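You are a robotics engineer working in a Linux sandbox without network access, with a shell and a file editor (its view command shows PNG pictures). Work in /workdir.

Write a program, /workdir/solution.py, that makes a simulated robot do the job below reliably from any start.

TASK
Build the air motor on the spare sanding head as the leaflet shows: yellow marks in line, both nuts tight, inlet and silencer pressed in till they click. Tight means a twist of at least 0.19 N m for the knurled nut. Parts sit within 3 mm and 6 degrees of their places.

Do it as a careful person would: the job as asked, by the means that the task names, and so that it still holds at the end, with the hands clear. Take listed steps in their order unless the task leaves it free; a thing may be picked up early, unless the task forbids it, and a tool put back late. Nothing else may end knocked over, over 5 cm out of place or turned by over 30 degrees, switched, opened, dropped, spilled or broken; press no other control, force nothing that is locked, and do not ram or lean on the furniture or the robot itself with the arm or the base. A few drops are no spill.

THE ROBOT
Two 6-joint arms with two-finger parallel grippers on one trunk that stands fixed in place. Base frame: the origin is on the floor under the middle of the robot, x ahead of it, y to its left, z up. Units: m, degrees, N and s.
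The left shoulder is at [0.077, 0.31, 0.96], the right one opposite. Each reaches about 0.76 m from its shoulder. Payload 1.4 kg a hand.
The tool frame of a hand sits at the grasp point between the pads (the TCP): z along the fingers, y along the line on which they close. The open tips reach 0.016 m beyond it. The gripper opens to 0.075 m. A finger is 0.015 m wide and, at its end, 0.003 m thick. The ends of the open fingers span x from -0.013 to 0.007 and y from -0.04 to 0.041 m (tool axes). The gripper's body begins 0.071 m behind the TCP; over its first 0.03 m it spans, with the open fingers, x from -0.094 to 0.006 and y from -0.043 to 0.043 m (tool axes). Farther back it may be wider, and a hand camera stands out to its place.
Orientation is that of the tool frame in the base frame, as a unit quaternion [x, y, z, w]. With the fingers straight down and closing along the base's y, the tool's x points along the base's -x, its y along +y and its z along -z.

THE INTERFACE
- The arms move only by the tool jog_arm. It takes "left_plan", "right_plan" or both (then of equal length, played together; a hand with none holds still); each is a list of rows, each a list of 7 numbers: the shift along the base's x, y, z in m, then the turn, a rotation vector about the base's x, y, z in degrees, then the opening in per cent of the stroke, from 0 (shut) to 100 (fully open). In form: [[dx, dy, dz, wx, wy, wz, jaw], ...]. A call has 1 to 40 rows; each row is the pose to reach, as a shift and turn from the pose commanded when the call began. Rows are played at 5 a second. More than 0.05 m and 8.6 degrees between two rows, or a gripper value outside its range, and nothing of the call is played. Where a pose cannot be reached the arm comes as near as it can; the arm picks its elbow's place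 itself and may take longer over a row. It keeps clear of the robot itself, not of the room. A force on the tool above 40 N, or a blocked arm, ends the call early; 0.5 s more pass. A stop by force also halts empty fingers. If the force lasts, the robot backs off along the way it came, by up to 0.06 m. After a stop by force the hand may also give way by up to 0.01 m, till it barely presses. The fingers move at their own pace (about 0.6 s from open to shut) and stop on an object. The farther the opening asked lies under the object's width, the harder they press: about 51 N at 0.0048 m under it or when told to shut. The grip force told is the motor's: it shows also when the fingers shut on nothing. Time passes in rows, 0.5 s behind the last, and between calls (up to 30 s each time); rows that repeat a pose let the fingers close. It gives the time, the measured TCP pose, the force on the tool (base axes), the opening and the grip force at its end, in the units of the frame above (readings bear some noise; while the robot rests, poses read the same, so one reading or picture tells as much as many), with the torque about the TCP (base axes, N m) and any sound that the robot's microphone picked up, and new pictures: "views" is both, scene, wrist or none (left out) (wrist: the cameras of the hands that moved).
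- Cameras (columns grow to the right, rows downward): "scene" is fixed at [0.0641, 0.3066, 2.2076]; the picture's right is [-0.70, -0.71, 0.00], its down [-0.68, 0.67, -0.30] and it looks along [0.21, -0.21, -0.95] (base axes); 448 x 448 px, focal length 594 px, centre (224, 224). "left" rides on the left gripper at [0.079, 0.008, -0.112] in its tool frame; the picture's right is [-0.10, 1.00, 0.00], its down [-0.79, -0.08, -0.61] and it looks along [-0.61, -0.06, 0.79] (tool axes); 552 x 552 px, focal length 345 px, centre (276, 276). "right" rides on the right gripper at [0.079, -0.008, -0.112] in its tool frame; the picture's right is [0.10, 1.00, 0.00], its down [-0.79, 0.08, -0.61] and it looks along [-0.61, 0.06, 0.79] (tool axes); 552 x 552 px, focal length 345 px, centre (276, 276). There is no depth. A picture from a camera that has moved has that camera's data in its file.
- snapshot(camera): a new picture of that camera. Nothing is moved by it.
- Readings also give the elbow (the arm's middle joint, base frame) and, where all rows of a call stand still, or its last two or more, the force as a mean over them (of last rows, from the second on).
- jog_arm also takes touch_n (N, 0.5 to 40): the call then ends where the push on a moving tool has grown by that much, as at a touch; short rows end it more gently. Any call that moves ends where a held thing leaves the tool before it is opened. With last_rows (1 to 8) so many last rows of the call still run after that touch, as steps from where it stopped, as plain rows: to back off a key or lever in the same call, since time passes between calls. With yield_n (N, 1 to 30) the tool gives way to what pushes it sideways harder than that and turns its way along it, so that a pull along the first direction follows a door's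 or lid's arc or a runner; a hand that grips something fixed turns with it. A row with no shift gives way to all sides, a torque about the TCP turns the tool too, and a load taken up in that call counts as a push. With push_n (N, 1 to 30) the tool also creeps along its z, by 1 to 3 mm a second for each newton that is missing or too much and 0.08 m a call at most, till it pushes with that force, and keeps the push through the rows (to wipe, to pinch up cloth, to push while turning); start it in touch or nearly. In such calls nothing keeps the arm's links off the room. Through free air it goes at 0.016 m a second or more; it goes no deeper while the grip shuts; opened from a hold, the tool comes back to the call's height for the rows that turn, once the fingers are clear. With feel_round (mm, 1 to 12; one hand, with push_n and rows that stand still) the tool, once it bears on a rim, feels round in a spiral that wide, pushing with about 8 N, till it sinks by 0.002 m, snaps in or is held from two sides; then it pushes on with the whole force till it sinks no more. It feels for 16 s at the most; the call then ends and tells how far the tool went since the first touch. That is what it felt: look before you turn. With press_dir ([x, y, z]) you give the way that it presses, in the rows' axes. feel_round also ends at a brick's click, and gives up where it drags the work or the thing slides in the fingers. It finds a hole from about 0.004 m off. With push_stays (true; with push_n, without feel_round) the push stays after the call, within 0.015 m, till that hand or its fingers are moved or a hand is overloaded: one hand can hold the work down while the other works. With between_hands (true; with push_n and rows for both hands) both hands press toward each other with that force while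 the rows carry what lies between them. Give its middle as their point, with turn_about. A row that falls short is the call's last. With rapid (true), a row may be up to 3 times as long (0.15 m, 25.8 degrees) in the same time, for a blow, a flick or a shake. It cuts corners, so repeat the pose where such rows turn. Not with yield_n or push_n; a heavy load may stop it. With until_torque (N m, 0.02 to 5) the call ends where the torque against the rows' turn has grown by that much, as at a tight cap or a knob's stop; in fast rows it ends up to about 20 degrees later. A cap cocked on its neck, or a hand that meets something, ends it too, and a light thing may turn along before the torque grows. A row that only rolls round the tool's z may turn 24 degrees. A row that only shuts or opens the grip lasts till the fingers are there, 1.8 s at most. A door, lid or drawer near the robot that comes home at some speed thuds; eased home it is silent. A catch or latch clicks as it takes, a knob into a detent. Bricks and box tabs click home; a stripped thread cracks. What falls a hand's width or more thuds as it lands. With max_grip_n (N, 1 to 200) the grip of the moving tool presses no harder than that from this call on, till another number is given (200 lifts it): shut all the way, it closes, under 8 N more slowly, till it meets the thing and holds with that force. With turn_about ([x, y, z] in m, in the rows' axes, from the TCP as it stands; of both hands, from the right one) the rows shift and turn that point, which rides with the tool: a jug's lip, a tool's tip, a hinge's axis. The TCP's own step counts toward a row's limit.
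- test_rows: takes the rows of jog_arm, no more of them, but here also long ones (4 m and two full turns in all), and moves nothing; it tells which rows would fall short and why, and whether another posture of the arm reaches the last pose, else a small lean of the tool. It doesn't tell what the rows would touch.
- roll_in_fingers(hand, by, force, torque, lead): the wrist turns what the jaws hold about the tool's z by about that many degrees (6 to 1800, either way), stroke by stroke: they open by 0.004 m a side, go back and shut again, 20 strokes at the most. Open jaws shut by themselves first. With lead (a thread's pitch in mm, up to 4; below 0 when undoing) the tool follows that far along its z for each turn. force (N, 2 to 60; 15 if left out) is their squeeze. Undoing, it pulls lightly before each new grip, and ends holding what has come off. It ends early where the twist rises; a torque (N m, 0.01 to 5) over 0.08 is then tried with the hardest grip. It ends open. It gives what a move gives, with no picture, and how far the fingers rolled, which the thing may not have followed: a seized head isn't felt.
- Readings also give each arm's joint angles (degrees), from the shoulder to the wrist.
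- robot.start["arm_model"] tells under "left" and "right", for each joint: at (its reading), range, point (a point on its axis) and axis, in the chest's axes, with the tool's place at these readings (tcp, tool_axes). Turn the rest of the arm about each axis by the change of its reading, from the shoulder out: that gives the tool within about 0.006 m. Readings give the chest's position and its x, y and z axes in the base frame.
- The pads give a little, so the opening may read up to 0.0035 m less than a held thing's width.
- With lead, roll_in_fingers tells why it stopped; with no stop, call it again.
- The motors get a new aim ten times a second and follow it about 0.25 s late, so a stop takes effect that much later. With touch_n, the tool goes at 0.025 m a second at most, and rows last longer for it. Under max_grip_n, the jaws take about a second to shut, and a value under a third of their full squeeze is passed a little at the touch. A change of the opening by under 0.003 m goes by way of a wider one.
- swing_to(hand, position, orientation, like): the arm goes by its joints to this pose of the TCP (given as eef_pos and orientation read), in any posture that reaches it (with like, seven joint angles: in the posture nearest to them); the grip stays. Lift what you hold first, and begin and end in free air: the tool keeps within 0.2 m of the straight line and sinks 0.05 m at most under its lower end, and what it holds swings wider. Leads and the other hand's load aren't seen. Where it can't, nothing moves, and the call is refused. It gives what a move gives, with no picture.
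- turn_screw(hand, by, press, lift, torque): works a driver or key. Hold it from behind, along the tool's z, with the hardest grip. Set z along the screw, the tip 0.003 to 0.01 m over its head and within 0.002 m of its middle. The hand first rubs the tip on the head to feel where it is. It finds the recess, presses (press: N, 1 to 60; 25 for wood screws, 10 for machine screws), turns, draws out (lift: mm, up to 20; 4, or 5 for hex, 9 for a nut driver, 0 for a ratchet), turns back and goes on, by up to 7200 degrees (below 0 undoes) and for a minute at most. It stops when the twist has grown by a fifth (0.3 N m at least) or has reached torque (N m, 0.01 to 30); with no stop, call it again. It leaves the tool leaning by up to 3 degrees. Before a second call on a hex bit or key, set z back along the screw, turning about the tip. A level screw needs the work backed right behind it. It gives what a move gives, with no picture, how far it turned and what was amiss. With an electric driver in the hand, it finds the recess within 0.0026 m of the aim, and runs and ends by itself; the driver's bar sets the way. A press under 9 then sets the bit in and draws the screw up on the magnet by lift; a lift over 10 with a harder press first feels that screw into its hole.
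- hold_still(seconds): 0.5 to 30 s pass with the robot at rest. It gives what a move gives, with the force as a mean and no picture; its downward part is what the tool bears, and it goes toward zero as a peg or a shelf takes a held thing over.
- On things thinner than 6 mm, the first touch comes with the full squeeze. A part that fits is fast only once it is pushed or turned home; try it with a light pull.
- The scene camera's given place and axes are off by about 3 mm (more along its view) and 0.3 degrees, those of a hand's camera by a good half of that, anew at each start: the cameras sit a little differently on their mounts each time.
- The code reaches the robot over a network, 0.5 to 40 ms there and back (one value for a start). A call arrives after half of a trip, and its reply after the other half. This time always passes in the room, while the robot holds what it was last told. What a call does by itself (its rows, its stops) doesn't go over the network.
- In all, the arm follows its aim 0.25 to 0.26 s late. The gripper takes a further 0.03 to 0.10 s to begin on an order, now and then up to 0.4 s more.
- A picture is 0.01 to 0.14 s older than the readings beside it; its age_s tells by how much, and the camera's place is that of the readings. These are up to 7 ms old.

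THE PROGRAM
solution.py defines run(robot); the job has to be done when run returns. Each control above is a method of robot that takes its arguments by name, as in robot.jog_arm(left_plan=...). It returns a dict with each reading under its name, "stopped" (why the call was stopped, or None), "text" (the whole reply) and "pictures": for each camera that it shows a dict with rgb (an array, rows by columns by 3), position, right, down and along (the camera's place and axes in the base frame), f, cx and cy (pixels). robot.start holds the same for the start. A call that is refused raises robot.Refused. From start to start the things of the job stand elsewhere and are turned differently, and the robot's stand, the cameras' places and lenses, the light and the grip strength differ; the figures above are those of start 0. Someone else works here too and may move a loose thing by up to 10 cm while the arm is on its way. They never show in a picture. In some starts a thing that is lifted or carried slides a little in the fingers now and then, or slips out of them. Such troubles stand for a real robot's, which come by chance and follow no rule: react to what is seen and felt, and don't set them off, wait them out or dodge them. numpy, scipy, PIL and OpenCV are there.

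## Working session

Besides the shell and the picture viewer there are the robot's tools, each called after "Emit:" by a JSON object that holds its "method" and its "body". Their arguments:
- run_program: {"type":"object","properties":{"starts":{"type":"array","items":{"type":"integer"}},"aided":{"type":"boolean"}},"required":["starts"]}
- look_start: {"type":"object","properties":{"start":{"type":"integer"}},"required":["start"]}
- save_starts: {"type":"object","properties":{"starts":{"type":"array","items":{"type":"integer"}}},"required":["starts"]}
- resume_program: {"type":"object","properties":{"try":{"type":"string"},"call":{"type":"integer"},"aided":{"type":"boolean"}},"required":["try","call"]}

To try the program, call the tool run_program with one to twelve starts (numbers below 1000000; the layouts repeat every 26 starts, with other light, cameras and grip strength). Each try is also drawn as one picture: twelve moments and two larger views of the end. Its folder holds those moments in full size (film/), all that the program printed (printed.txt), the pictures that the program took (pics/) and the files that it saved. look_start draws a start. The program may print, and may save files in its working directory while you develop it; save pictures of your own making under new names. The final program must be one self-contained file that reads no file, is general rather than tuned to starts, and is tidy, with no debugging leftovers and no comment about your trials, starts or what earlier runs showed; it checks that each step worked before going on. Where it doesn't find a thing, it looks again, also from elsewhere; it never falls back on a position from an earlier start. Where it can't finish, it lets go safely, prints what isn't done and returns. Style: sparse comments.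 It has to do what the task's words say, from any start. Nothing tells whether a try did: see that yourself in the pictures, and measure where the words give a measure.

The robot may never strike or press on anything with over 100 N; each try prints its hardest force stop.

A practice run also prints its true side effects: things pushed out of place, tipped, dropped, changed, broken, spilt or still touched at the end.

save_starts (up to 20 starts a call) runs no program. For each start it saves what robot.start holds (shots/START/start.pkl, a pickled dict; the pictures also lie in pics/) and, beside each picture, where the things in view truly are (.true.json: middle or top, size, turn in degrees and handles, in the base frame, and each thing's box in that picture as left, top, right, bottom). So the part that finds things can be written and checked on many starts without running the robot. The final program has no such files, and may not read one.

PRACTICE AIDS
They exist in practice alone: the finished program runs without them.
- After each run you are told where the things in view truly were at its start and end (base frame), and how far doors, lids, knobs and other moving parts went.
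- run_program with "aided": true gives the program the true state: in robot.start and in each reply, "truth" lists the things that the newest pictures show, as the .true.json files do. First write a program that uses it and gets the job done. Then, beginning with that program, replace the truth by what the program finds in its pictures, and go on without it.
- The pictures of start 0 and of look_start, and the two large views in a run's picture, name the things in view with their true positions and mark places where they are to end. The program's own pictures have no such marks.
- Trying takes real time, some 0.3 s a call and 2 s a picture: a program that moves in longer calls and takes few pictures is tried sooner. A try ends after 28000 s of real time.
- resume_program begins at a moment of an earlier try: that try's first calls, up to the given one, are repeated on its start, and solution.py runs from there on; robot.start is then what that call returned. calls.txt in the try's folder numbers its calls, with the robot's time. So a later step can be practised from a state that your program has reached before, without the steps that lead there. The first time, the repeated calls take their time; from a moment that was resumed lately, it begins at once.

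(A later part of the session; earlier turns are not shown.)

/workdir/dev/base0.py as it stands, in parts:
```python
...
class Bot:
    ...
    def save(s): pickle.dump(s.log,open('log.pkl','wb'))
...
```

Emit:
{"method": "run_program", "body": {"starts": [206,207,208,209,210,211,212,213,214,215,216,217]}}

```text
start 206: the program ran to its end; ended at 1656 s after 867 calls; force stops 0; side effects: none; picture: runs/058_start206/film.png
truly, at the start (base frame, m): ball bearing middle [0.333, 0.343, 0.744], turned -176.0 degrees; ball bearing middle [0.639, -0.104, 0.744], turned 47.0 degrees; motor shaft middle [0.572, 0.429, 0.781], turned -84.0 degrees; end plate middle [0.32, 0.209, 0.745], turned -16.0 degrees; end plate middle [0.311, 0.027, 0.745], turned -76.0 degrees; rotor middle [0.478, 0.565, 0.755], turned 74.0 degrees; motor cylinder middle [0.548, 0.32, 0.755], turned 27.0 degrees; vane middle [0.463, 0.466, 0.761], turned -84.0 degrees; vane middle [0.495, 0.469, 0.761], turned -84.0 degrees; vane middle [0.527, 0.473, 0.761], turned -84.0 degrees; vane middle [0.559, 0.476, 0.761], turned -84.0 degrees; vane middle [0.591, 0.48, 0.761], turned -84.0 degrees; motor cover middle [0.352, -0.177, 0.754], turned 174.0 degrees; washer middle [0.457, -0.215, 0.757], turned -90.0 degrees; washer middle [0.457, -0.259, 0.757], turned -90.0 degrees; knurled nut middle [0.5, -0.054, 0.749], turned -129.0 degrees
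truly, at the end (base frame, m): end plate middle [0.49, 0.098, 0.855], turned 90.0 degrees; end plate middle [0.49, 0.098, 0.815], turned 90.0 degrees; motor cylinder middle [0.49, 0.098, 0.835], turned -90.0 degrees; motor cover middle [0.49, 0.098, 0.873], turned -90.0 degrees; washer middle [0.49, 0.134, 0.877], turned -70.0 degrees; knurled nut middle [0.49, 0.134, 0.886], turned -133.0 degrees; knurled nut middle [0.49, 0.062, 0.886], turned -114.0 degrees; air inlet middle [0.473, 0.098, 0.899], turned -70.0 degrees; silencer middle [0.506, 0.098, 0.901], turned -114.0 degrees; vane block middle [0.529, 0.448, 0.754], turned -84.0 degrees; parts board middle [0.525, -0.237, 0.75], turned -90.0 degrees
The motor is built.

start 207: the program ran to its end; ended at 1736 s after 903 calls; force stops 0; side effects: none; picture: runs/058_start207/film.png
truly, at the start (base frame, m): ball bearing middle [0.321, 0.202, 0.744], turned -24.0 degrees; ball bearing middle [0.315, -0.091, 0.744], turned -175.0 degrees; motor shaft middle [0.599, 0.278, 0.781], turned -85.0 degrees; end plate middle [0.541, 0.116, 0.745], turned -132.0 degrees; end plate middle [0.325, -0.373, 0.745], turned 170.0 degrees; rotor middle [0.696, 0.312, 0.755], turned -179.0 degrees; motor cylinder middle [0.404, 0.262, 0.755], turned -63.0 degrees; vane middle [0.491, 0.317, 0.761], turned -85.0 degrees; vane middle [0.523, 0.32, 0.761], turned -85.0 degrees; vane middle [0.555, 0.323, 0.761], turned -85.0 degrees; vane middle [0.587, 0.326, 0.761], turned -85.0 degrees; vane middle [0.619, 0.329, 0.761], turned -85.0 degrees; motor cover middle [0.515, -0.254, 0.754], turned -50.0 degrees; washer middle [0.446, -0.375, 0.757], turned -94.0 degrees; washer middle [0.443, -0.419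, 0.757], turned -94.0 degrees; knurled nut middle [0.79, -0.403, 0.749], turned -8.0 degrees
truly, at the end (base frame, m): end plate middle [0.49, -0.052, 0.855], turned -90.0 degrees; end plate middle [0.49, -0.051, 0.815], turned 90.0 degrees; motor cylinder middle [0.49, -0.051, 0.835], turned -90.0 degrees; motor cover middle [0.49, -0.052, 0.873], turned -90.0 degrees; washer middle [0.49, -0.016, 0.877], turned -63.0 degrees; knurled nut middle [0.49, -0.088, 0.886], turned 70.0 degrees; knurled nut middle [0.49, -0.016, 0.886], turned 48.0 degrees; air inlet middle [0.473, -0.052, 0.899], turned 11.0 degrees; silencer middle [0.506, -0.052, 0.901], turned 59.0 degrees; vane block middle [0.557, 0.301, 0.754], turned -85.0 degrees; parts board middle [0.512, -0.401, 0.75], turned -94.0 degrees
The motor is built.

start 208: the program ran to its end; ended at 1529 s after 808 calls; force stops 0; side effects: none; picture: runs/058_start208/film.png
truly, at the start (base frame, m): ball bearing middle [0.325, 0.25, 0.744], turned 60.0 degrees; ball bearing middle [0.341, -0.276, 0.744], turned 29.0 degrees; motor shaft middle [0.584, 0.328, 0.781], turned -85.0 degrees; end plate middle [0.417, 0.172, 0.745], turned -73.0 degrees; end plate middle [0.344, -0.154, 0.745], turned 108.0 degrees; rotor middle [0.323, 0.118, 0.755], turned 43.0 degrees; motor cylinder middle [0.311, 0.011, 0.755], turned 138.0 degrees; vane middle [0.476, 0.368, 0.761], turned -85.0 degrees; vane middle [0.508, 0.371, 0.761], turned -85.0 degrees; vane middle [0.54, 0.373, 0.761], turned -85.0 degrees; vane middle [0.572, 0.376, 0.761], turned -85.0 degrees; vane middle [0.603, 0.379, 0.761], turned -85.0 degrees; motor cover middle [0.349, -0.378, 0.754], turned -173.0 degrees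; washer middle [0.456, -0.304, 0.757], turned -86.0 degrees; washer middle [0.459, -0.348, 0.757], turned -86.0 degrees; knurled nut middle [0.514, -0.471, 0.749], turned 106.0 degrees
truly, at the end (base frame, m): end plate middle [0.49, -0.002, 0.855], turned -90.0 degrees; end plate middle [0.49, -0.002, 0.815], turned 90.0 degrees; motor cylinder middle [0.49, -0.002, 0.835], turned -90.0 degrees; motor cover middle [0.49, -0.002, 0.873], turned -90.0 degrees; washer middle [0.49, -0.038, 0.877], turned -53.0 degrees; washer middle [0.49, 0.034, 0.877], turned -59.0 degrees; knurled nut middle [0.49, 0.034, 0.886], turned 101.0 degrees; knurled nut middle [0.49, -0.038, 0.886], turned 57.0 degrees; air inlet middle [0.473, -0.002, 0.899], turned 74.0 degrees; silencer middle [0.506, -0.002, 0.901], turned 48.0 degrees; vane block middle [0.54, 0.351, 0.754], turned -85.0 degrees; parts board middle [0.526, -0.321, 0.75], turned -86.0 degrees
The motor is built.

start 209: the program ran to its end; ended at 1820 s after 964 calls; force stops 0; side effects: none; picture: runs/058_start209/film.png
truly, at the start (base frame, m): ball bearing middle [0.261, -0.044, 0.744], turned 109.0 degrees; ball bearing middle [0.389, -0.103, 0.744], turned -152.0 degrees; motor shaft middle [0.533, 0.367, 0.781], turned -98.0 degrees; end plate middle [0.319, 0.409, 0.745], turned 47.0 degrees; end plate middle [0.563, -0.413, 0.745], turned 178.0 degrees; rotor middle [0.67, 0.377, 0.755], turned -160.0 degrees; motor cylinder middle [0.398, 0.262, 0.755], turned 116.0 degrees; vane middle [0.437, 0.429, 0.761], turned -98.0 degrees; vane middle [0.468, 0.425, 0.761], turned -98.0 degrees; vane middle [0.5, 0.421, 0.761], turned -98.0 degrees; vane middle [0.532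, 0.416, 0.761], turned -98.0 degrees; vane middle [0.563, 0.412, 0.761], turned -98.0 degrees; motor cover middle [0.309, -0.397, 0.754], turned 155.0 degrees; washer middle [0.417, -0.25, 0.757], turned -91.0 degrees; knurled nut middle [0.318, -0.21, 0.749], turned 152.0 degrees; knurled nut middle [0.534, 0.009, 0.759], turned -23.0 degrees
truly, at the end (base frame, m): end plate middle [0.44, 0.049, 0.815], turned -90.0 degrees; end plate middle [0.44, 0.049, 0.855], turned -90.0 degrees; motor cylinder middle [0.44, 0.049, 0.835], turned -90.0 degrees; motor cover middle [0.44, 0.049, 0.873], turned -90.0 degrees; washer middle [0.44, 0.084, 0.877], turned -33.0 degrees; knurled nut middle [0.44, 0.084, 0.886], turned 115.0 degrees; knurled nut middle [0.44, 0.012, 0.886], turned 53.0 degrees; air inlet middle [0.424, 0.049, 0.899], turned 18.0 degrees; silencer middle [0.457, 0.048, 0.901], turned 170.0 degrees; vane block middle [0.496, 0.398, 0.754], turned -98.0 degrees; parts board middle [0.485, -0.272, 0.75], turned -91.0 degrees
the cylinder is not where it was; trying again
the nut slipped out of the fingers; trying again
The motor is built.

start 210: the program ran to its end; ended at 2125 s after 1121 calls; force stops 0; side effects: none; picture: runs/058_start210/film.png
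truly, at the start (base frame, m): ball bearing middle [0.385, -0.176, 0.744], turned -49.0 degrees; ball bearing middle [0.419, -0.261, 0.744], turned 32.0 degrees; motor shaft middle [0.641, 0.231, 0.781], turned -84.0 degrees; end plate middle [0.451, 0.127, 0.745], turned 11.0 degrees; end plate middle [0.387, 0.003, 0.745], turned 102.0 degrees; rotor middle [0.554, 0.447, 0.755], turned 9.0 degrees; motor cylinder middle [0.443, 0.34, 0.755], turned 71.0 degrees; vane middle [0.533, 0.269, 0.761], turned -84.0 degrees; vane middle [0.565, 0.272, 0.761], turned -84.0 degrees; vane middle [0.597, 0.276, 0.761], turned -84.0 degrees; vane middle [0.629, 0.279, 0.761], turned -84.0 degrees; vane middle [0.661, 0.282, 0.761], turned -84.0 degrees; motor cover middle [0.622, -0.226, 0.754], turned 16.0 degrees; washer middle [0.486, -0.352, 0.757], turned -124.0 degrees; washer middle [0.461, -0.388, 0.757], turned -124.0 degrees; knurled nut middle [0.377, -0.324, 0.749], turned -121.0 degrees
truly, at the end (base frame, m): end plate middle [0.54, -0.052, 0.855], turned 90.0 degrees; end plate middle [0.54, -0.052, 0.815], turned 90.0 degrees; motor cylinder middle [0.54, -0.052, 0.835], turned -90.0 degrees; motor cover middle [0.54, -0.052, 0.873], turned -90.0 degrees; washer middle [0.54, -0.016, 0.877], turned -70.0 degrees; knurled nut middle [0.54, -0.016, 0.886], turned -47.0 degrees; knurled nut middle [0.54, -0.088, 0.886], turned -64.0 degrees; air inlet middle [0.523, -0.052, 0.899], turned 102.0 degrees; silencer middle [0.556, -0.052, 0.901], turned 24.0 degrees; parts board middle [0.53, -0.409, 0.75], turned -124.0 degrees; vane block middle [0.597, 0.253, 0.754], turned -84.0 degrees
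the plate is not where it was; trying again
the inlet is not where it was; trying again
the inlet is not where it was; trying again
The motor is built.

start 211: the program ran to its end; ended at 1652 s after 876 calls; force stops 0; side effects: none; picture: runs/058_start211/film.png
truly, at the start (base frame, m): ball bearing middle [0.498, 0.162, 0.744], turned 65.0 degrees; ball bearing middle [0.557, -0.206, 0.744], turned -94.0 degrees; motor shaft middle [0.663, 0.241, 0.781], turned -82.0 degrees; end plate middle [0.405, 0.126, 0.745], turned -114.0 degrees; end plate middle [0.473, -0.215, 0.745], turned -91.0 degrees; rotor middle [0.573, 0.378, 0.755], turned -25.0 degrees; motor cylinder middle [0.593, 0.135, 0.755], turned 180.0 degrees; vane middle [0.553, 0.275, 0.761], turned -82.0 degrees; vane middle [0.68, 0.293, 0.761], turned -82.0 degrees; motor cover middle [0.348, -0.067, 0.754], turned -82.0 degrees; washer middle [0.507, -0.315, 0.757], turned -109.0 degrees; washer middle [0.492, -0.357, 0.757], turned -109.0 degrees; knurled nut middle [0.406, -0.387, 0.749], turned 95.0 degrees; knurled nut middle [0.381, -0.177, 0.749], turned -142.0 degrees; air inlet middle [0.356, -0.356, 0.762], turned -98.0 degrees; silencer middle [0.571, -0.485, 0.764], turned -113.0 degrees
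truly, at the end (base frame, m): end plate middle [0.54, -0.052, 0.855], turned -90.0 degrees; end plate middle [0.54, -0.052, 0.815], turned -90.0 degrees; motor cylinder middle [0.54, -0.052, 0.835], turned -90.0 degrees; motor cover middle [0.54, -0.052, 0.873], turned -90.0 degrees; washer middle [0.54, -0.016, 0.877], turned -45.0 degrees; knurled nut middle [0.54, -0.088, 0.886], turned 54.0 degrees; knurled nut middle [0.54, -0.016, 0.886], turned -99.0 degrees; air inlet middle [0.523, -0.052, 0.899], turned 15.0 degrees; silencer middle [0.556, -0.052, 0.901], turned -50.0 degrees; parts board middle [0.564, -0.358, 0.75], turned -109.0 degrees; vane block middle [0.619, 0.263, 0.754], turned -81.0 degrees
the cylinder is not where it was; trying again
The motor is built.

start 212: the program ran to its end; ended at 2743 s after 1438 calls; force stops 0; side effects: none; picture: runs/058_start212/film.png
truly, at the start (base frame, m): ball bearing middle [0.377, 0.055, 0.744], turned -160.0 degrees; ball bearing middle [0.385, -0.131, 0.744], turned -114.0 degrees; motor shaft middle [0.63, 0.247, 0.781], turned -62.0 degrees; end plate middle [0.378, 0.269, 0.745], turned 25.0 degrees; end plate middle [0.499, -0.216, 0.745], turned -103.0 degrees; rotor middle [0.431, 0.172, 0.755], turned -177.0 degrees; motor cylinder middle [0.555, 0.492, 0.755], turned -172.0 degrees; vane middle [0.515, 0.242, 0.761], turned -62.0 degrees; vane middle [0.544, 0.257, 0.761], turned -62.0 degrees; vane middle [0.572, 0.272, 0.761], turned -62.0 degrees; vane middle [0.6, 0.287, 0.761], turned -62.0 degrees; vane middle [0.628, 0.302, 0.761], turned -62.0 degrees; motor cover middle [0.395, -0.298, 0.754], turned -180.0 degrees; washer middle [0.615, -0.223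, 0.757], turned -77.0 degrees; washer middle [0.625, -0.266, 0.757], turned -77.0 degrees; knurled nut middle [0.372, -0.038, 0.749], turned 4.0 degrees
truly, at the end (base frame, m): end plate middle [0.54, -0.002, 0.815], turned 90.0 degrees; end plate middle [0.54, -0.002, 0.855], turned -90.0 degrees; motor cylinder middle [0.54, -0.002, 0.835], turned -90.0 degrees; motor cover middle [0.54, -0.002, 0.873], turned -91.0 degrees; washer middle [0.54, 0.034, 0.877], turned -65.0 degrees; knurled nut middle [0.54, 0.034, 0.886], turned -76.0 degrees; knurled nut middle [0.54, -0.038, 0.886], turned -125.0 degrees; air inlet middle [0.523, -0.001, 0.899], turned 35.0 degrees; silencer middle [0.556, -0.002, 0.901], turned 117.0 degrees; vane block middle [0.583, 0.249, 0.754], turned -60.0 degrees
the plate is not where it was; trying again
the vane slipped out of the fingers; trying again
the vane is not where it was; trying again
the vane is not where it was; trying again
the nut slipped out of the fingers; trying again
The motor is built.

start 213: the program ran to its end; ended at 1479 s after 776 calls; force stops 0; side effects: none; picture: runs/058_start213/film.png
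truly, at the start (base frame, m): ball bearing middle [0.27, 0.006, 0.744], turned 43.0 degrees; ball bearing middle [0.277, -0.121, 0.744], turned 64.0 degrees; motor shaft middle [0.594, 0.179, 0.781], turned -93.0 degrees; end plate middle [0.35, 0.219, 0.745], turned -133.0 degrees; end plate middle [0.353, -0.304, 0.745], turned -120.0 degrees; rotor middle [0.416, 0.372, 0.755], turned -67.0 degrees; motor cylinder middle [0.41, 0.071, 0.755], turned 111.0 degrees; vane middle [0.492, 0.234, 0.761], turned -93.0 degrees; vane middle [0.524, 0.232, 0.761], turned -93.0 degrees; vane middle [0.556, 0.23, 0.761], turned -93.0 degrees; vane middle [0.588, 0.228, 0.761], turned -93.0 degrees; vane middle [0.62, 0.227, 0.761], turned -93.0 degrees; motor cover middle [0.461, -0.295, 0.754], turned -88.0 degrees; washer middle [0.327, -0.489, 0.757], turned -66.0 degrees; washer middle [0.345, -0.53, 0.757], turned -66.0 degrees; knurled nut middle [0.555, -0.264, 0.749], turned -111.0 degrees
truly, at the end (base frame, m): end plate middle [0.44, -0.102, 0.855], turned -90.0 degrees; end plate middle [0.441, -0.101, 0.815], turned -90.0 degrees; motor cylinder middle [0.44, -0.101, 0.835], turned -91.0 degrees; motor cover middle [0.44, -0.102, 0.873], turned -91.0 degrees; washer middle [0.44, -0.138, 0.877], turned 32.0 degrees; washer middle [0.44, -0.066, 0.877], turned -63.0 degrees; knurled nut middle [0.44, -0.066, 0.886], turned -104.0 degrees; knurled nut middle [0.44, -0.138, 0.886], turned -101.0 degrees; air inlet middle [0.423, -0.102, 0.899], turned 180.0 degrees; silencer middle [0.456, -0.102, 0.901], turned -132.0 degrees; parts board middle [0.398, -0.482, 0.75], turned -66.0 degrees; vane block middle [0.554, 0.208, 0.754], turned -93.0 degrees
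The motor is built.

start 214: the program ran to its end; ended at 1536 s after 782 calls; force stops 0; side effects: none; picture: runs/058_start214/film.png
truly, at the start (base frame, m): ball bearing middle [0.245, -0.081, 0.744], turned -16.0 degrees; ball bearing middle [0.469, -0.496, 0.744], turned -75.0 degrees; motor shaft middle [0.558, 0.256, 0.781], turned -92.0 degrees; end plate middle [0.363, 0.116, 0.745], turned 69.0 degrees; end plate middle [0.414, -0.249, 0.745], turned -103.0 degrees; rotor middle [0.367, 0.264, 0.755], turned -164.0 degrees; motor cylinder middle [0.502, 0.163, 0.755], turned -140.0 degrees; vane middle [0.455, 0.309, 0.761], turned -92.0 degrees; vane middle [0.487, 0.307, 0.761], turned -92.0 degrees; motor cover middle [0.539, -0.217, 0.754], turned 110.0 degrees; washer middle [0.303, -0.393, 0.757], turned -81.0 degrees; washer middle [0.309, -0.437, 0.757], turned -81.0 degrees; knurled nut middle [0.242, -0.184, 0.749], turned 7.0 degrees; knurled nut middle [0.391, -0.194, 0.751], turned -155.0 degrees; air inlet middle [0.316, -0.276, 0.762], turned 101.0 degrees; silencer middle [0.595, -0.418, 0.764], turned 93.0 degrees
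truly, at the end (base frame, m): end plate middle [0.44, -0.052, 0.815], turned 90.0 degrees; end plate middle [0.44, -0.052, 0.855], turned -90.0 degrees; motor cylinder middle [0.44, -0.052, 0.835], turned -90.0 degrees; motor cover middle [0.44, -0.052, 0.873], turned -91.0 degrees; washer middle [0.44, -0.016, 0.877], turned -160.0 degrees; washer middle [0.44, -0.088, 0.877], turned 31.0 degrees; knurled nut middle [0.44, -0.088, 0.886], turned 139.0 degrees; knurled nut middle [0.44, -0.016, 0.886], turned 15.0 degrees; air inlet middle [0.423, -0.052, 0.899], turned 25.0 degrees; silencer middle [0.456, -0.052, 0.901], turned 135.0 degrees; parts board middle [0.373, -0.405, 0.75], turned -81.0 degrees; vane block middle [0.517, 0.284, 0.754], turned -91.0 degrees
the nut lies otherwise than it seemed; trying again
the nut lies otherwise than it seemed; trying again
The motor is built.

start 215: the program ran to its end; ended at 1542 s after 830 calls; force stops 0; side effects: none; picture: runs/058_start215/film.png
truly, at the start (base frame, m): ball bearing middle [0.334, 0.119, 0.744], turned -31.0 degrees; ball bearing middle [0.317, 0.04, 0.744], turned 115.0 degrees; motor shaft middle [0.579, 0.318, 0.781], turned -85.0 degrees; end plate middle [0.559, 0.23, 0.745], turned -176.0 degrees; end plate middle [0.371, -0.186, 0.745], turned -158.0 degrees; rotor middle [0.364, 0.372, 0.755], turned -138.0 degrees; motor cylinder middle [0.461, 0.457, 0.755], turned 18.0 degrees; vane middle [0.471, 0.358, 0.761], turned -85.0 degrees; vane middle [0.503, 0.36, 0.761], turned -85.0 degrees; vane middle [0.535, 0.363, 0.761], turned -85.0 degrees; vane middle [0.567, 0.366, 0.761], turned -85.0 degrees; vane middle [0.599, 0.369, 0.761], turned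 -85.0 degrees; motor cover middle [0.641, -0.206, 0.754], turned 42.0 degrees; washer middle [0.405, -0.369, 0.757], turned -82.0 degrees; washer middle [0.411, -0.413, 0.757], turned -82.0 degrees; knurled nut middle [0.314, -0.099, 0.749], turned 63.0 degrees
truly, at the end (base frame, m): end plate middle [0.49, -0.001, 0.815], turned 90.0 degrees; end plate middle [0.49, -0.002, 0.855], turned -90.0 degrees; motor cylinder middle [0.49, -0.002, 0.835], turned -90.0 degrees; motor cover middle [0.49, -0.002, 0.873], turned -89.0 degrees; washer middle [0.49, -0.038, 0.877], turned -54.0 degrees; washer middle [0.49, 0.034, 0.877], turned -59.0 degrees; knurled nut middle [0.49, 0.034, 0.886], turned 116.0 degrees; knurled nut middle [0.49, -0.038, 0.886], turned 89.0 degrees; air inlet middle [0.473, -0.002, 0.899], turned -12.0 degrees; silencer middle [0.506, -0.002, 0.901], turned -88.0 degrees; parts board middle [0.476, -0.382, 0.75], turned -82.0 degrees; vane block middle [0.536, 0.341, 0.754], turned -85.0 degrees
the bearing is not where it was; trying again
The motor is built.

start 216: the program ran to its end; ended at 1595 s after 811 calls; force stops 0; side effects: none; picture: runs/058_start216/film.png
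truly, at the start (base frame, m): ball bearing middle [0.217, 0.299, 0.744], turned 158.0 degrees; ball bearing middle [0.27, -0.452, 0.744], turned 34.0 degrees; motor shaft middle [0.45, 0.328, 0.781], turned -89.0 degrees; end plate middle [0.214, 0.019, 0.745], turned -174.0 degrees; end plate middle [0.288, -0.172, 0.745], turned -98.0 degrees; rotor middle [0.519, 0.471, 0.755], turned -76.0 degrees; motor cylinder middle [0.412, 0.177, 0.755], turned -163.0 degrees; vane middle [0.345, 0.375, 0.761], turned -89.0 degrees; vane middle [0.377, 0.376, 0.761], turned -89.0 degrees; vane middle [0.409, 0.376, 0.761], turned -89.0 degrees; motor cover middle [0.467, -0.209, 0.754], turned 28.0 degrees; washer middle [0.351, -0.31, 0.757], turned -87.0 degrees; washer middle [0.354, -0.354, 0.757], turned -87.0 degrees; knurled nut middle [0.241, -0.087, 0.749], turned 87.0 degrees; knurled nut middle [0.593, -0.291, 0.749], turned 88.0 degrees; air inlet middle [0.292, -0.34, 0.762], turned 176.0 degrees
truly, at the end (base frame, m): end plate middle [0.39, -0.002, 0.855], turned 90.0 degrees; end plate middle [0.39, -0.002, 0.815], turned -90.0 degrees; motor cylinder middle [0.39, -0.002, 0.835], turned -90.0 degrees; motor cover middle [0.39, -0.002, 0.873], turned -90.0 degrees; washer middle [0.39, -0.038, 0.877], turned 58.0 degrees; washer middle [0.39, 0.034, 0.877], turned -51.0 degrees; knurled nut middle [0.39, 0.034, 0.886], turned 108.0 degrees; knurled nut middle [0.39, -0.038, 0.886], turned 82.0 degrees; air inlet middle [0.374, -0.002, 0.899], turned 136.0 degrees; silencer middle [0.407, -0.002, 0.901], turned 23.0 degrees; vane block middle [0.409, 0.354, 0.754], turned -89.0 degrees; parts board middle [0.421, -0.328, 0.75], turned -87.0 degrees
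The motor is built.

start 217: the program ran to its end; ended at 1895 s after 996 calls; force stops 0; side effects: none; picture: runs/058_start217/film.png
truly, at the start (base frame, m): ball bearing middle [0.342, 0.112, 0.744], turned 59.0 degrees; ball bearing middle [0.355, -0.185, 0.744], turned -125.0 degrees; motor shaft middle [0.696, 0.252, 0.781], turned -91.0 degrees; end plate middle [0.379, 0.292, 0.745], turned 63.0 degrees; end plate middle [0.312, 0.01, 0.745], turned -103.0 degrees; rotor middle [0.586, 0.182, 0.755], turned 23.0 degrees; motor cylinder middle [0.483, 0.193, 0.755], turned -84.0 degrees; vane middle [0.625, 0.302, 0.761], turned -91.0 degrees; vane middle [0.657, 0.301, 0.761], turned -91.0 degrees; vane middle [0.689, 0.301, 0.761], turned -91.0 degrees; vane middle [0.721, 0.3, 0.761], turned -91.0 degrees; motor cover middle [0.541, -0.463, 0.754], turned -20.0 degrees; washer middle [0.477, -0.291, 0.757], turned -86.0 degrees; knurled nut middle [0.306, -0.349, 0.749], turned -19.0 degrees; knurled nut middle [0.375, -0.12, 0.749], turned 93.0 degrees; air inlet middle [0.685, -0.328, 0.762], turned 83.0 degrees
truly, at the end (base frame, m): end plate middle [0.49, -0.001, 0.855], turned -90.0 degrees; end plate middle [0.49, -0.001, 0.815], turned -90.0 degrees; motor cylinder middle [0.49, -0.002, 0.835], turned -90.0 degrees; motor cover middle [0.49, -0.002, 0.873], turned -91.0 degrees; washer middle [0.49, 0.034, 0.877], turned -30.0 degrees; knurled nut middle [0.49, -0.038, 0.886], turned 90.0 degrees; knurled nut middle [0.49, 0.034, 0.886], turned 130.0 degrees; air inlet middle [0.473, -0.002, 0.899], turned 125.0 degrees; silencer middle [0.506, -0.002, 0.901], turned -174.0 degrees; parts board middle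 [0.546, -0.308, 0.75], turned -86.0 degrees; vane block middle [0.654, 0.28, 0.754], turned -91.0 degrees
the rotor is not where it was; trying again
the cover slipped out of the fingers; trying again
the nut slipped out of the fingers; trying again
The motor is built.
```

```bash
cd /workdir && cmp solution.py dev/final_058.py.txt && echo same && wc solution.py && ls runs | tail -15 && ls runs/058_start212 && ls runs/058_start212/film && grep -nE "open\(|pickle|truth|imwrite|\.save\(" solution.py | head; grep -nE "#" solution.py | head -60
```

```text
same
  2756  18472 142964 solution.py
055_start198
056_start198
057_start195
058_start206
058_start207
058_start208
058_start209
058_start210
058_start211
058_start212
058_start213
058_start214
058_start215
058_start216
058_start217
calls.txt
film
film.png
pics
printed.txt
solution.py
00_0s.png
01_52s.png
02_119s.png
03_237s.png
04_384s.png
05_601s.png
06_899s.png
07_1264s.png
08_1592s.png
09_1979s.png
10_2312s.png
11_2743s.png
34:# ---------------------------------------------------------------- geometry
122:# ---------------------------------------------------------------- kinematics
189:# ---------------------------------------------------------------- shapes
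350:# ---------------------------------------------------------------- the things on the table
432:# ---------------------------------------------------------------- the hand
436:# Sections of a finger: z, front x, back x, thickness at the front and at the back.
461:# ---------------------------------------------------------------- pictures
653:# ---------------------------------------------------------------- arms
655:# How far a command can lead a joint before friction yields: unloaded, and more for each N m.
662:# With the elbow straighter than this, the arm is slow to come to rest.
666:# An arm's errors: joint offsets, flex per N m, shift and tilt of its base, shift and turn of its camera.
950:# ---------------------------------------------------------------- the head as a landmark
1036:# ---------------------------------------------------------------- keeping clear of things
1038:# Balls round the hand's motor and camera, and coarser ones round its fingers: x, y, z and radius in the tool frame.
1042:# The beam that carries the arms, with the margin that the robot keeps from it: front, half width, bottom and top.
1217:# ---------------------------------------------------------------- finding the things on the table
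1220:# Hue (degrees), saturation and lightness over the table's: the range of each.
1228:# How many there are of each, its material, the height (mm) at which it is looked for, and how telling its colour is.
1241:# Where a part bears its yellow mark or its lettering.
1243:# Round, bright spots that are no washers.
1454:# ---------------------------------------------------------------- looking round
1456:# Tool poses of the left hand high over the table: x, y, z, yaw and pitch. The right hand mirrors them.
1557:# ---------------------------------------------------------------- placing known things in pictures
1594:        # The edges of a nut's upturned collar are faint, black on black.
1705:# ---------------------------------------------------------------- choosing grasps
1707:# width and height of the fingertips (mm), squeeze (N), weight (N), angle after which the part looks the same (degrees)
1907:# ---------------------------------------------------------------- drawing far parts nearer
1964:# ---------------------------------------------------------------- handling parts
2263:# ---------------------------------------------------------------- the leaflet's steps
2267:# Rounds of putting a part in: the radii of the rubs and the doubt about the part's pose that is put up with (mm).
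```

```bash
cd /workdir && for d in runs/058_start2*; do echo "== $d"; cat $d/printed.txt; done
```

```text
== runs/058_start206
The motor is built.
== runs/058_start207
The motor is built.
== runs/058_start208
The motor is built.
== runs/058_start209
the cylinder is not where it was; trying again
the nut slipped out of the fingers; trying again
The motor is built.
== runs/058_start210
the plate is not where it was; trying again
the inlet is not where it was; trying again
the inlet is not where it was; trying again
The motor is built.
== runs/058_start211
the cylinder is not where it was; trying again
The motor is built.
== runs/058_start212
the plate is not where it was; trying again
the vane slipped out of the fingers; trying again
the vane is not where it was; trying again
the vane is not where it was; trying again
the nut slipped out of the fingers; trying again
The motor is built.
== runs/058_start213
The motor is built.
== runs/058_start214
the nut lies otherwise than it seemed; trying again
the nut lies otherwise than it seemed; trying again
The motor is built.
== runs/058_start215
the bearing is not where it was; trying again
The motor is built.
== runs/058_start216
The motor is built.
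== runs/058_start217
the rotor is not where it was; trying again
the cover slipped out of the fingers; trying again
the nut slipped out of the fingers; trying again
The motor is built.
```

View /workdir/runs/058_start212/film.png

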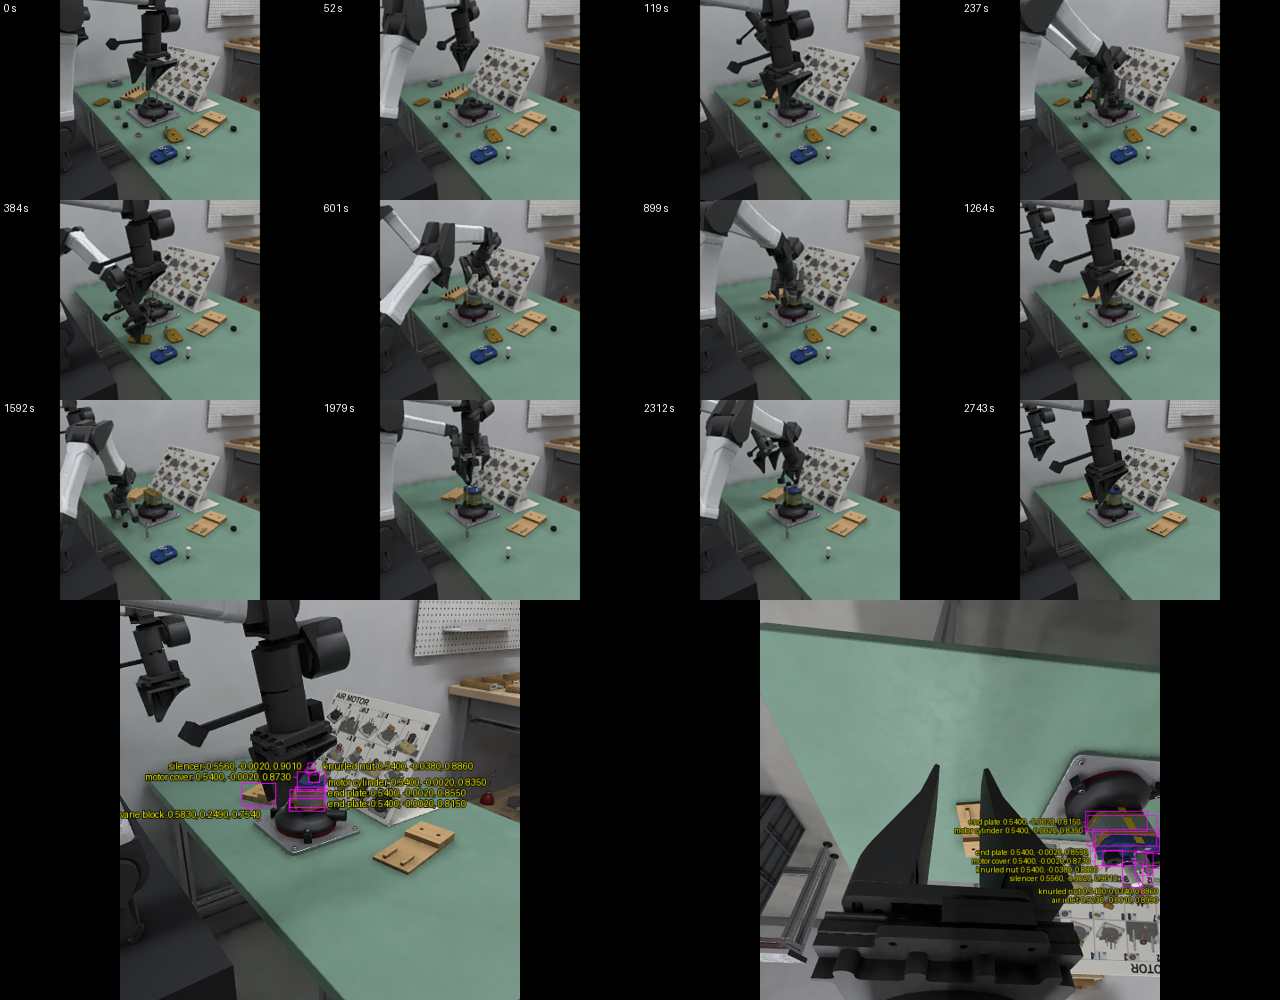

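```bash
cd /workdir && python3 -c "
from PIL import Image
im=Image.open('runs/058_start212/film.png'); print(im.size)
"; ls runs/058_start212/pics | wc -l; head -30 runs/058_start212/calls.txt; sed -n 2263,2756p solution.py | grep -nE "^def |^class |^    def "
```

```text
(1280, 1000)
990
1 1.0 s swing_to
2 2.0 s swing_to
3 3.6 s jog_arm
4 3.7 s snapshot
5 5.2 s jog_arm
6 5.2 s snapshot
7 6.8 s jog_arm
8 6.8 s snapshot
9 8.6 s jog_arm
10 8.6 s snapshot
11 10.8 s jog_arm
12 10.8 s snapshot
13 12.3 s jog_arm
14 12.4 s snapshot
15 13.9 s jog_arm
16 13.9 s snapshot
17 15.5 s jog_arm
18 15.5 s snapshot
19 21.6 s jog_arm
20 21.6 s snapshot
21 24.0 s jog_arm
22 24.0 s snapshot
23 26.1 s jog_arm
24 26.1 s snapshot
25 27.9 s jog_arm
26 27.9 s snapshot
27 29.7 s jog_arm
28 29.7 s snapshot
29 33.1 s jog_arm
30 33.2 s snapshot
9:class Option:
12:    def __init__(self, bench, part, scores):
21:    def grasp_at(self, T):
25:class Job(Bench):
28:    def survey(self):
37:    def take_stock(self, views=()):
61:    def read_rotor(self, arms=None):
75:    def recover(self, afresh=False):
90:    def withdraw(self, arm):
101:    def empty(self, arm):
107:    def attempt(self, step):
120:    def at(self, x, y, z):
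123:    def built(self, kind):
126:    def free_places(self, part):
146:    def plan_detour(self, option, floor):
167:    def put_down(self, arm, place):
181:    def unload(self, arm):
192:    def set_aside(self, part):
201:    def rake(self, arm, part):
230:    def fetch(self, place):
270:    def insert(self, place):
299:    def leave(self, arm, carried):
306:    def dropped_in(self, place):
316:    def stack(self, kind, y, z, entry, drops, mate=None):
324:    def vane_place(self, rotor):
340:    def vane(self, count):
367:    def tighten(self, y):
420:    def fitting(self, kind, x):
439:    def carry_out(self, step):
449:    def steps(self):
471:    def stand_back(self):
481:def run(robot):
```

```bash
cd /workdir && mkdir -p /tmp/chk && python3 -c "
from PIL import Image, ImageDraw
W=Image.new('RGB',(1600,1200))
for i,s in enumerate(range(206,218)):
    im=Image.open(f'runs/058_start{s}/film.png').crop((120,600,520,1000))
    ImageDraw.Draw(im).text((5,5),str(s),fill=(255,0,0))
    W.paste(im,((i%4)*400,(i//4)*400))
W.save('/tmp/chk/ends.png')
"; ls runs/058_start212/pics | sed -n '1,12p;500,520p'; cat runs/058_start212/pics/$(ls runs/058_start212/pics | grep json | sed -n 250p); sed -n 2586,2630p solution.py; sed -n 2700,2756p solution.py
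```

```text
000_left.json
000_left.png
000_right.json
000_right.png
000_scene.json
000_scene.png
004_left.json
004_left.png
007_left.json
007_left.png
009_left.json
009_left.png
400_right.png
402_right.json
402_right.png
404_right.json
404_right.png
406_right.json
406_right.png
410_left.json
410_left.png
412_left.json
412_left.png
414_left.json
414_left.png
416_left.json
416_left.png
418_left.json
418_left.png
420_left.json
420_left.png
422_left.json
422_left.png
{"position": [0.3787, -0.1601, 1.0818], "right": [-0.3616, 0.9322, -0.016], "down": [0.2816, 0.1255, 0.9512], "along": [0.8888, 0.3395, -0.308], "f": 345.1, "cx": 276.0, "cy": 276.0, "age_s": 0.033}    def vane_place(self, rotor):
        """The handiest free slot, across from the vane block, and the moves that then bring the next one there."""
        side = -1 if any(t.kind == "block" and t.pose[1, 3] < self.head[1, 3] for t in self.things) else 1
        arm = max(self.arms, key=lambda a: (bool(a.held and a.held.kind == "vane"), SIDE[a.hand] == side))
        choice = [inv(arm.in_hand)] if arm.held and arm.held.kind == "vane" else [hold for hold, _ in holds("vane")]
        slots = [s for s in slots_of(rotor) if all(flat_distance(s @ shift(15 * MM), v.pose) > 9 * MM for v in self.built("vane"))]
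        slots.sort(key=lambda s: abs(wrap(yaw_of(s) + side * 114 * DEG)))
        space, options = self.space(arm), []
        for slot, end in itertools.product(slots, (177, 166, 150, None)):
            angle = wrap(-side * end * DEG - yaw_of(slot)) if end and len(slots) > 1 else 0.0
            turns = [slot @ rot_z(a) @ inv(slot) for a in np.linspace(0, angle, 2 + int(abs(angle) / (4 * DEG)))]
            play = 3.1 + 2.1 * np.cos(yaw_of(inv(self.head) @ slot))
            place = Place("vane", slot @ shift((14.3 + min(play / 2, 1.3)) * MM), 30, (23, 25), rotor, turns[::-8])
            options.append((min(max(place.best(space, hold)[0] for hold in choice), 0.4), place, turns))
        return max(options, key=lambda option: option[0])[1:]

    def vane(self, count):
        """Puts a vane into a free slot, so that there are so many, and with it turns the rotor on to the next slot."""
        if len(self.built("vane")) >= count:
            return
        rotor = self.built("rotor")[0]
        self.built("shaft")[0].pose = shift(*rotor.pose[:2, 3], self.at(0, 0, 58)[2, 3])
        place, turns = self.vane_place(rotor)
        arm, carried, seat = self.insert(place)
        arm.follow([arm.reach(shift(z=16 * MM) @ move @ seat @ inv(carried)) for move in turns])
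        for thing in [rotor] + self.built("vane"):
            thing.pose = turns[-1] @ thing.pose
        seat, carried = turns[-1] @ seat, self.locate_held(arm, False)
        if arm.held.pose[2, 3] - seat[2, 3] > place.entry - 2.5 * MM:
            raise Failure("the vane came out of its slot")
        vane = self.leave(arm, carried)
        for _ in range(3):
            fit = self.inspect(vane, seat, place.entry)
            height = (vane.pose[2, 3] - seat[2, 3]) * (fit.count > 30 and fit.support > 0.6)
            if not 2.5 * MM < height < 26 * MM:
                break
            self.press(vane, height)
        vane.pose = seat
        if height > 2.5 * MM or not self.read_rotor():
            self.things.remove(vane)
        if len(self.built("vane")) < count:
            raise Lost("the vane is not in its slot")

    def tighten(self, y):
        """Runs a nut down stroke by stroke; near its seat the strokes go in short pieces, till the twist is there."""

    def carry_out(self, step):
        """Does a step. If it gives back a part and its seat, that is checked, and the step is done again if the part is gone."""
        for _ in range(3):
            placed = self.attempt(step)
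            if not placed or self.attempt(functools.partial(self.settle, *placed)):
                return
            self.things.remove(placed[0])
            self.recover()
        raise Failure("the part does not stay in its place")

    def steps(self):
        do = functools.partial
        return {
            "lower bearing": do(self.stack, "bearing", 0, 62, 8, (5,)),
            "shaft": do(self.stack, "shaft", 0, 58, 12, (1,)),
            "lower end plate": do(self.stack, "plate", 0, 70, 81, (1, 10, 20)),
            "rotor": do(self.stack, "rotor", 0, 80, 48, (1, 8), "shaft"),
            "cylinder": do(self.stack, "cylinder", 0, 80, 71, (1, 8)),
            **{f"vane {count}": do(self.vane, count) for count in range(1, 6)},
            "upper end plate": do(self.stack, "plate", 0, 110, 41, (1,)),
            "upper bearing": do(self.stack, "bearing", 0, 120, 8, (1,), "shaft"),
            "cover": do(self.stack, "cover", 0, 120, 31, (1,)),
            "left washer": do(self.stack, "washer", STUD_Y, 136, 15, (9, 10.5)),
            "right washer": do(self.stack, "washer", -STUD_Y, 136, 15, (9, 10.5)),
            "left nut": do(self.stack, "nut", STUD_Y, 145.5, 5.5, (0,)),
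            "tightening the left nut": do(self.tighten, STUD_Y),
            "right nut": do(self.stack, "nut", -STUD_Y, 145.5, 5.5, (0,)),
            "tightening the right nut": do(self.tighten, -STUD_Y),
            "inlet": do(self.fitting, "inlet", -16),
            "silencer": do(self.fitting, "silencer", 16),
        }

    def stand_back(self):
        """Empties the hands and takes them clear of the work."""
        for arm in sorted(self.arms, key=lambda a: -a.tool[2, 3]):
            try:
                self.withdraw(arm)
                self.empty(arm)
            except Failure as trouble:
                print(f"the {arm.hand} hand may not be clear: {trouble}")


def run(robot):
    job = Job(robot)
    left_to_do = job.steps()
    try:
        job.survey()
        for name, step in list(left_to_do.items()):
            job.carry_out(step)
            del left_to_do[name]
    except Exception as trouble:
        print(f"Stopped: {trouble}. Not done: {', '.join(left_to_do)}.")
    else:
        print("The motor is built.")
    if len(job.things) > 1:
        job.stand_back()
```

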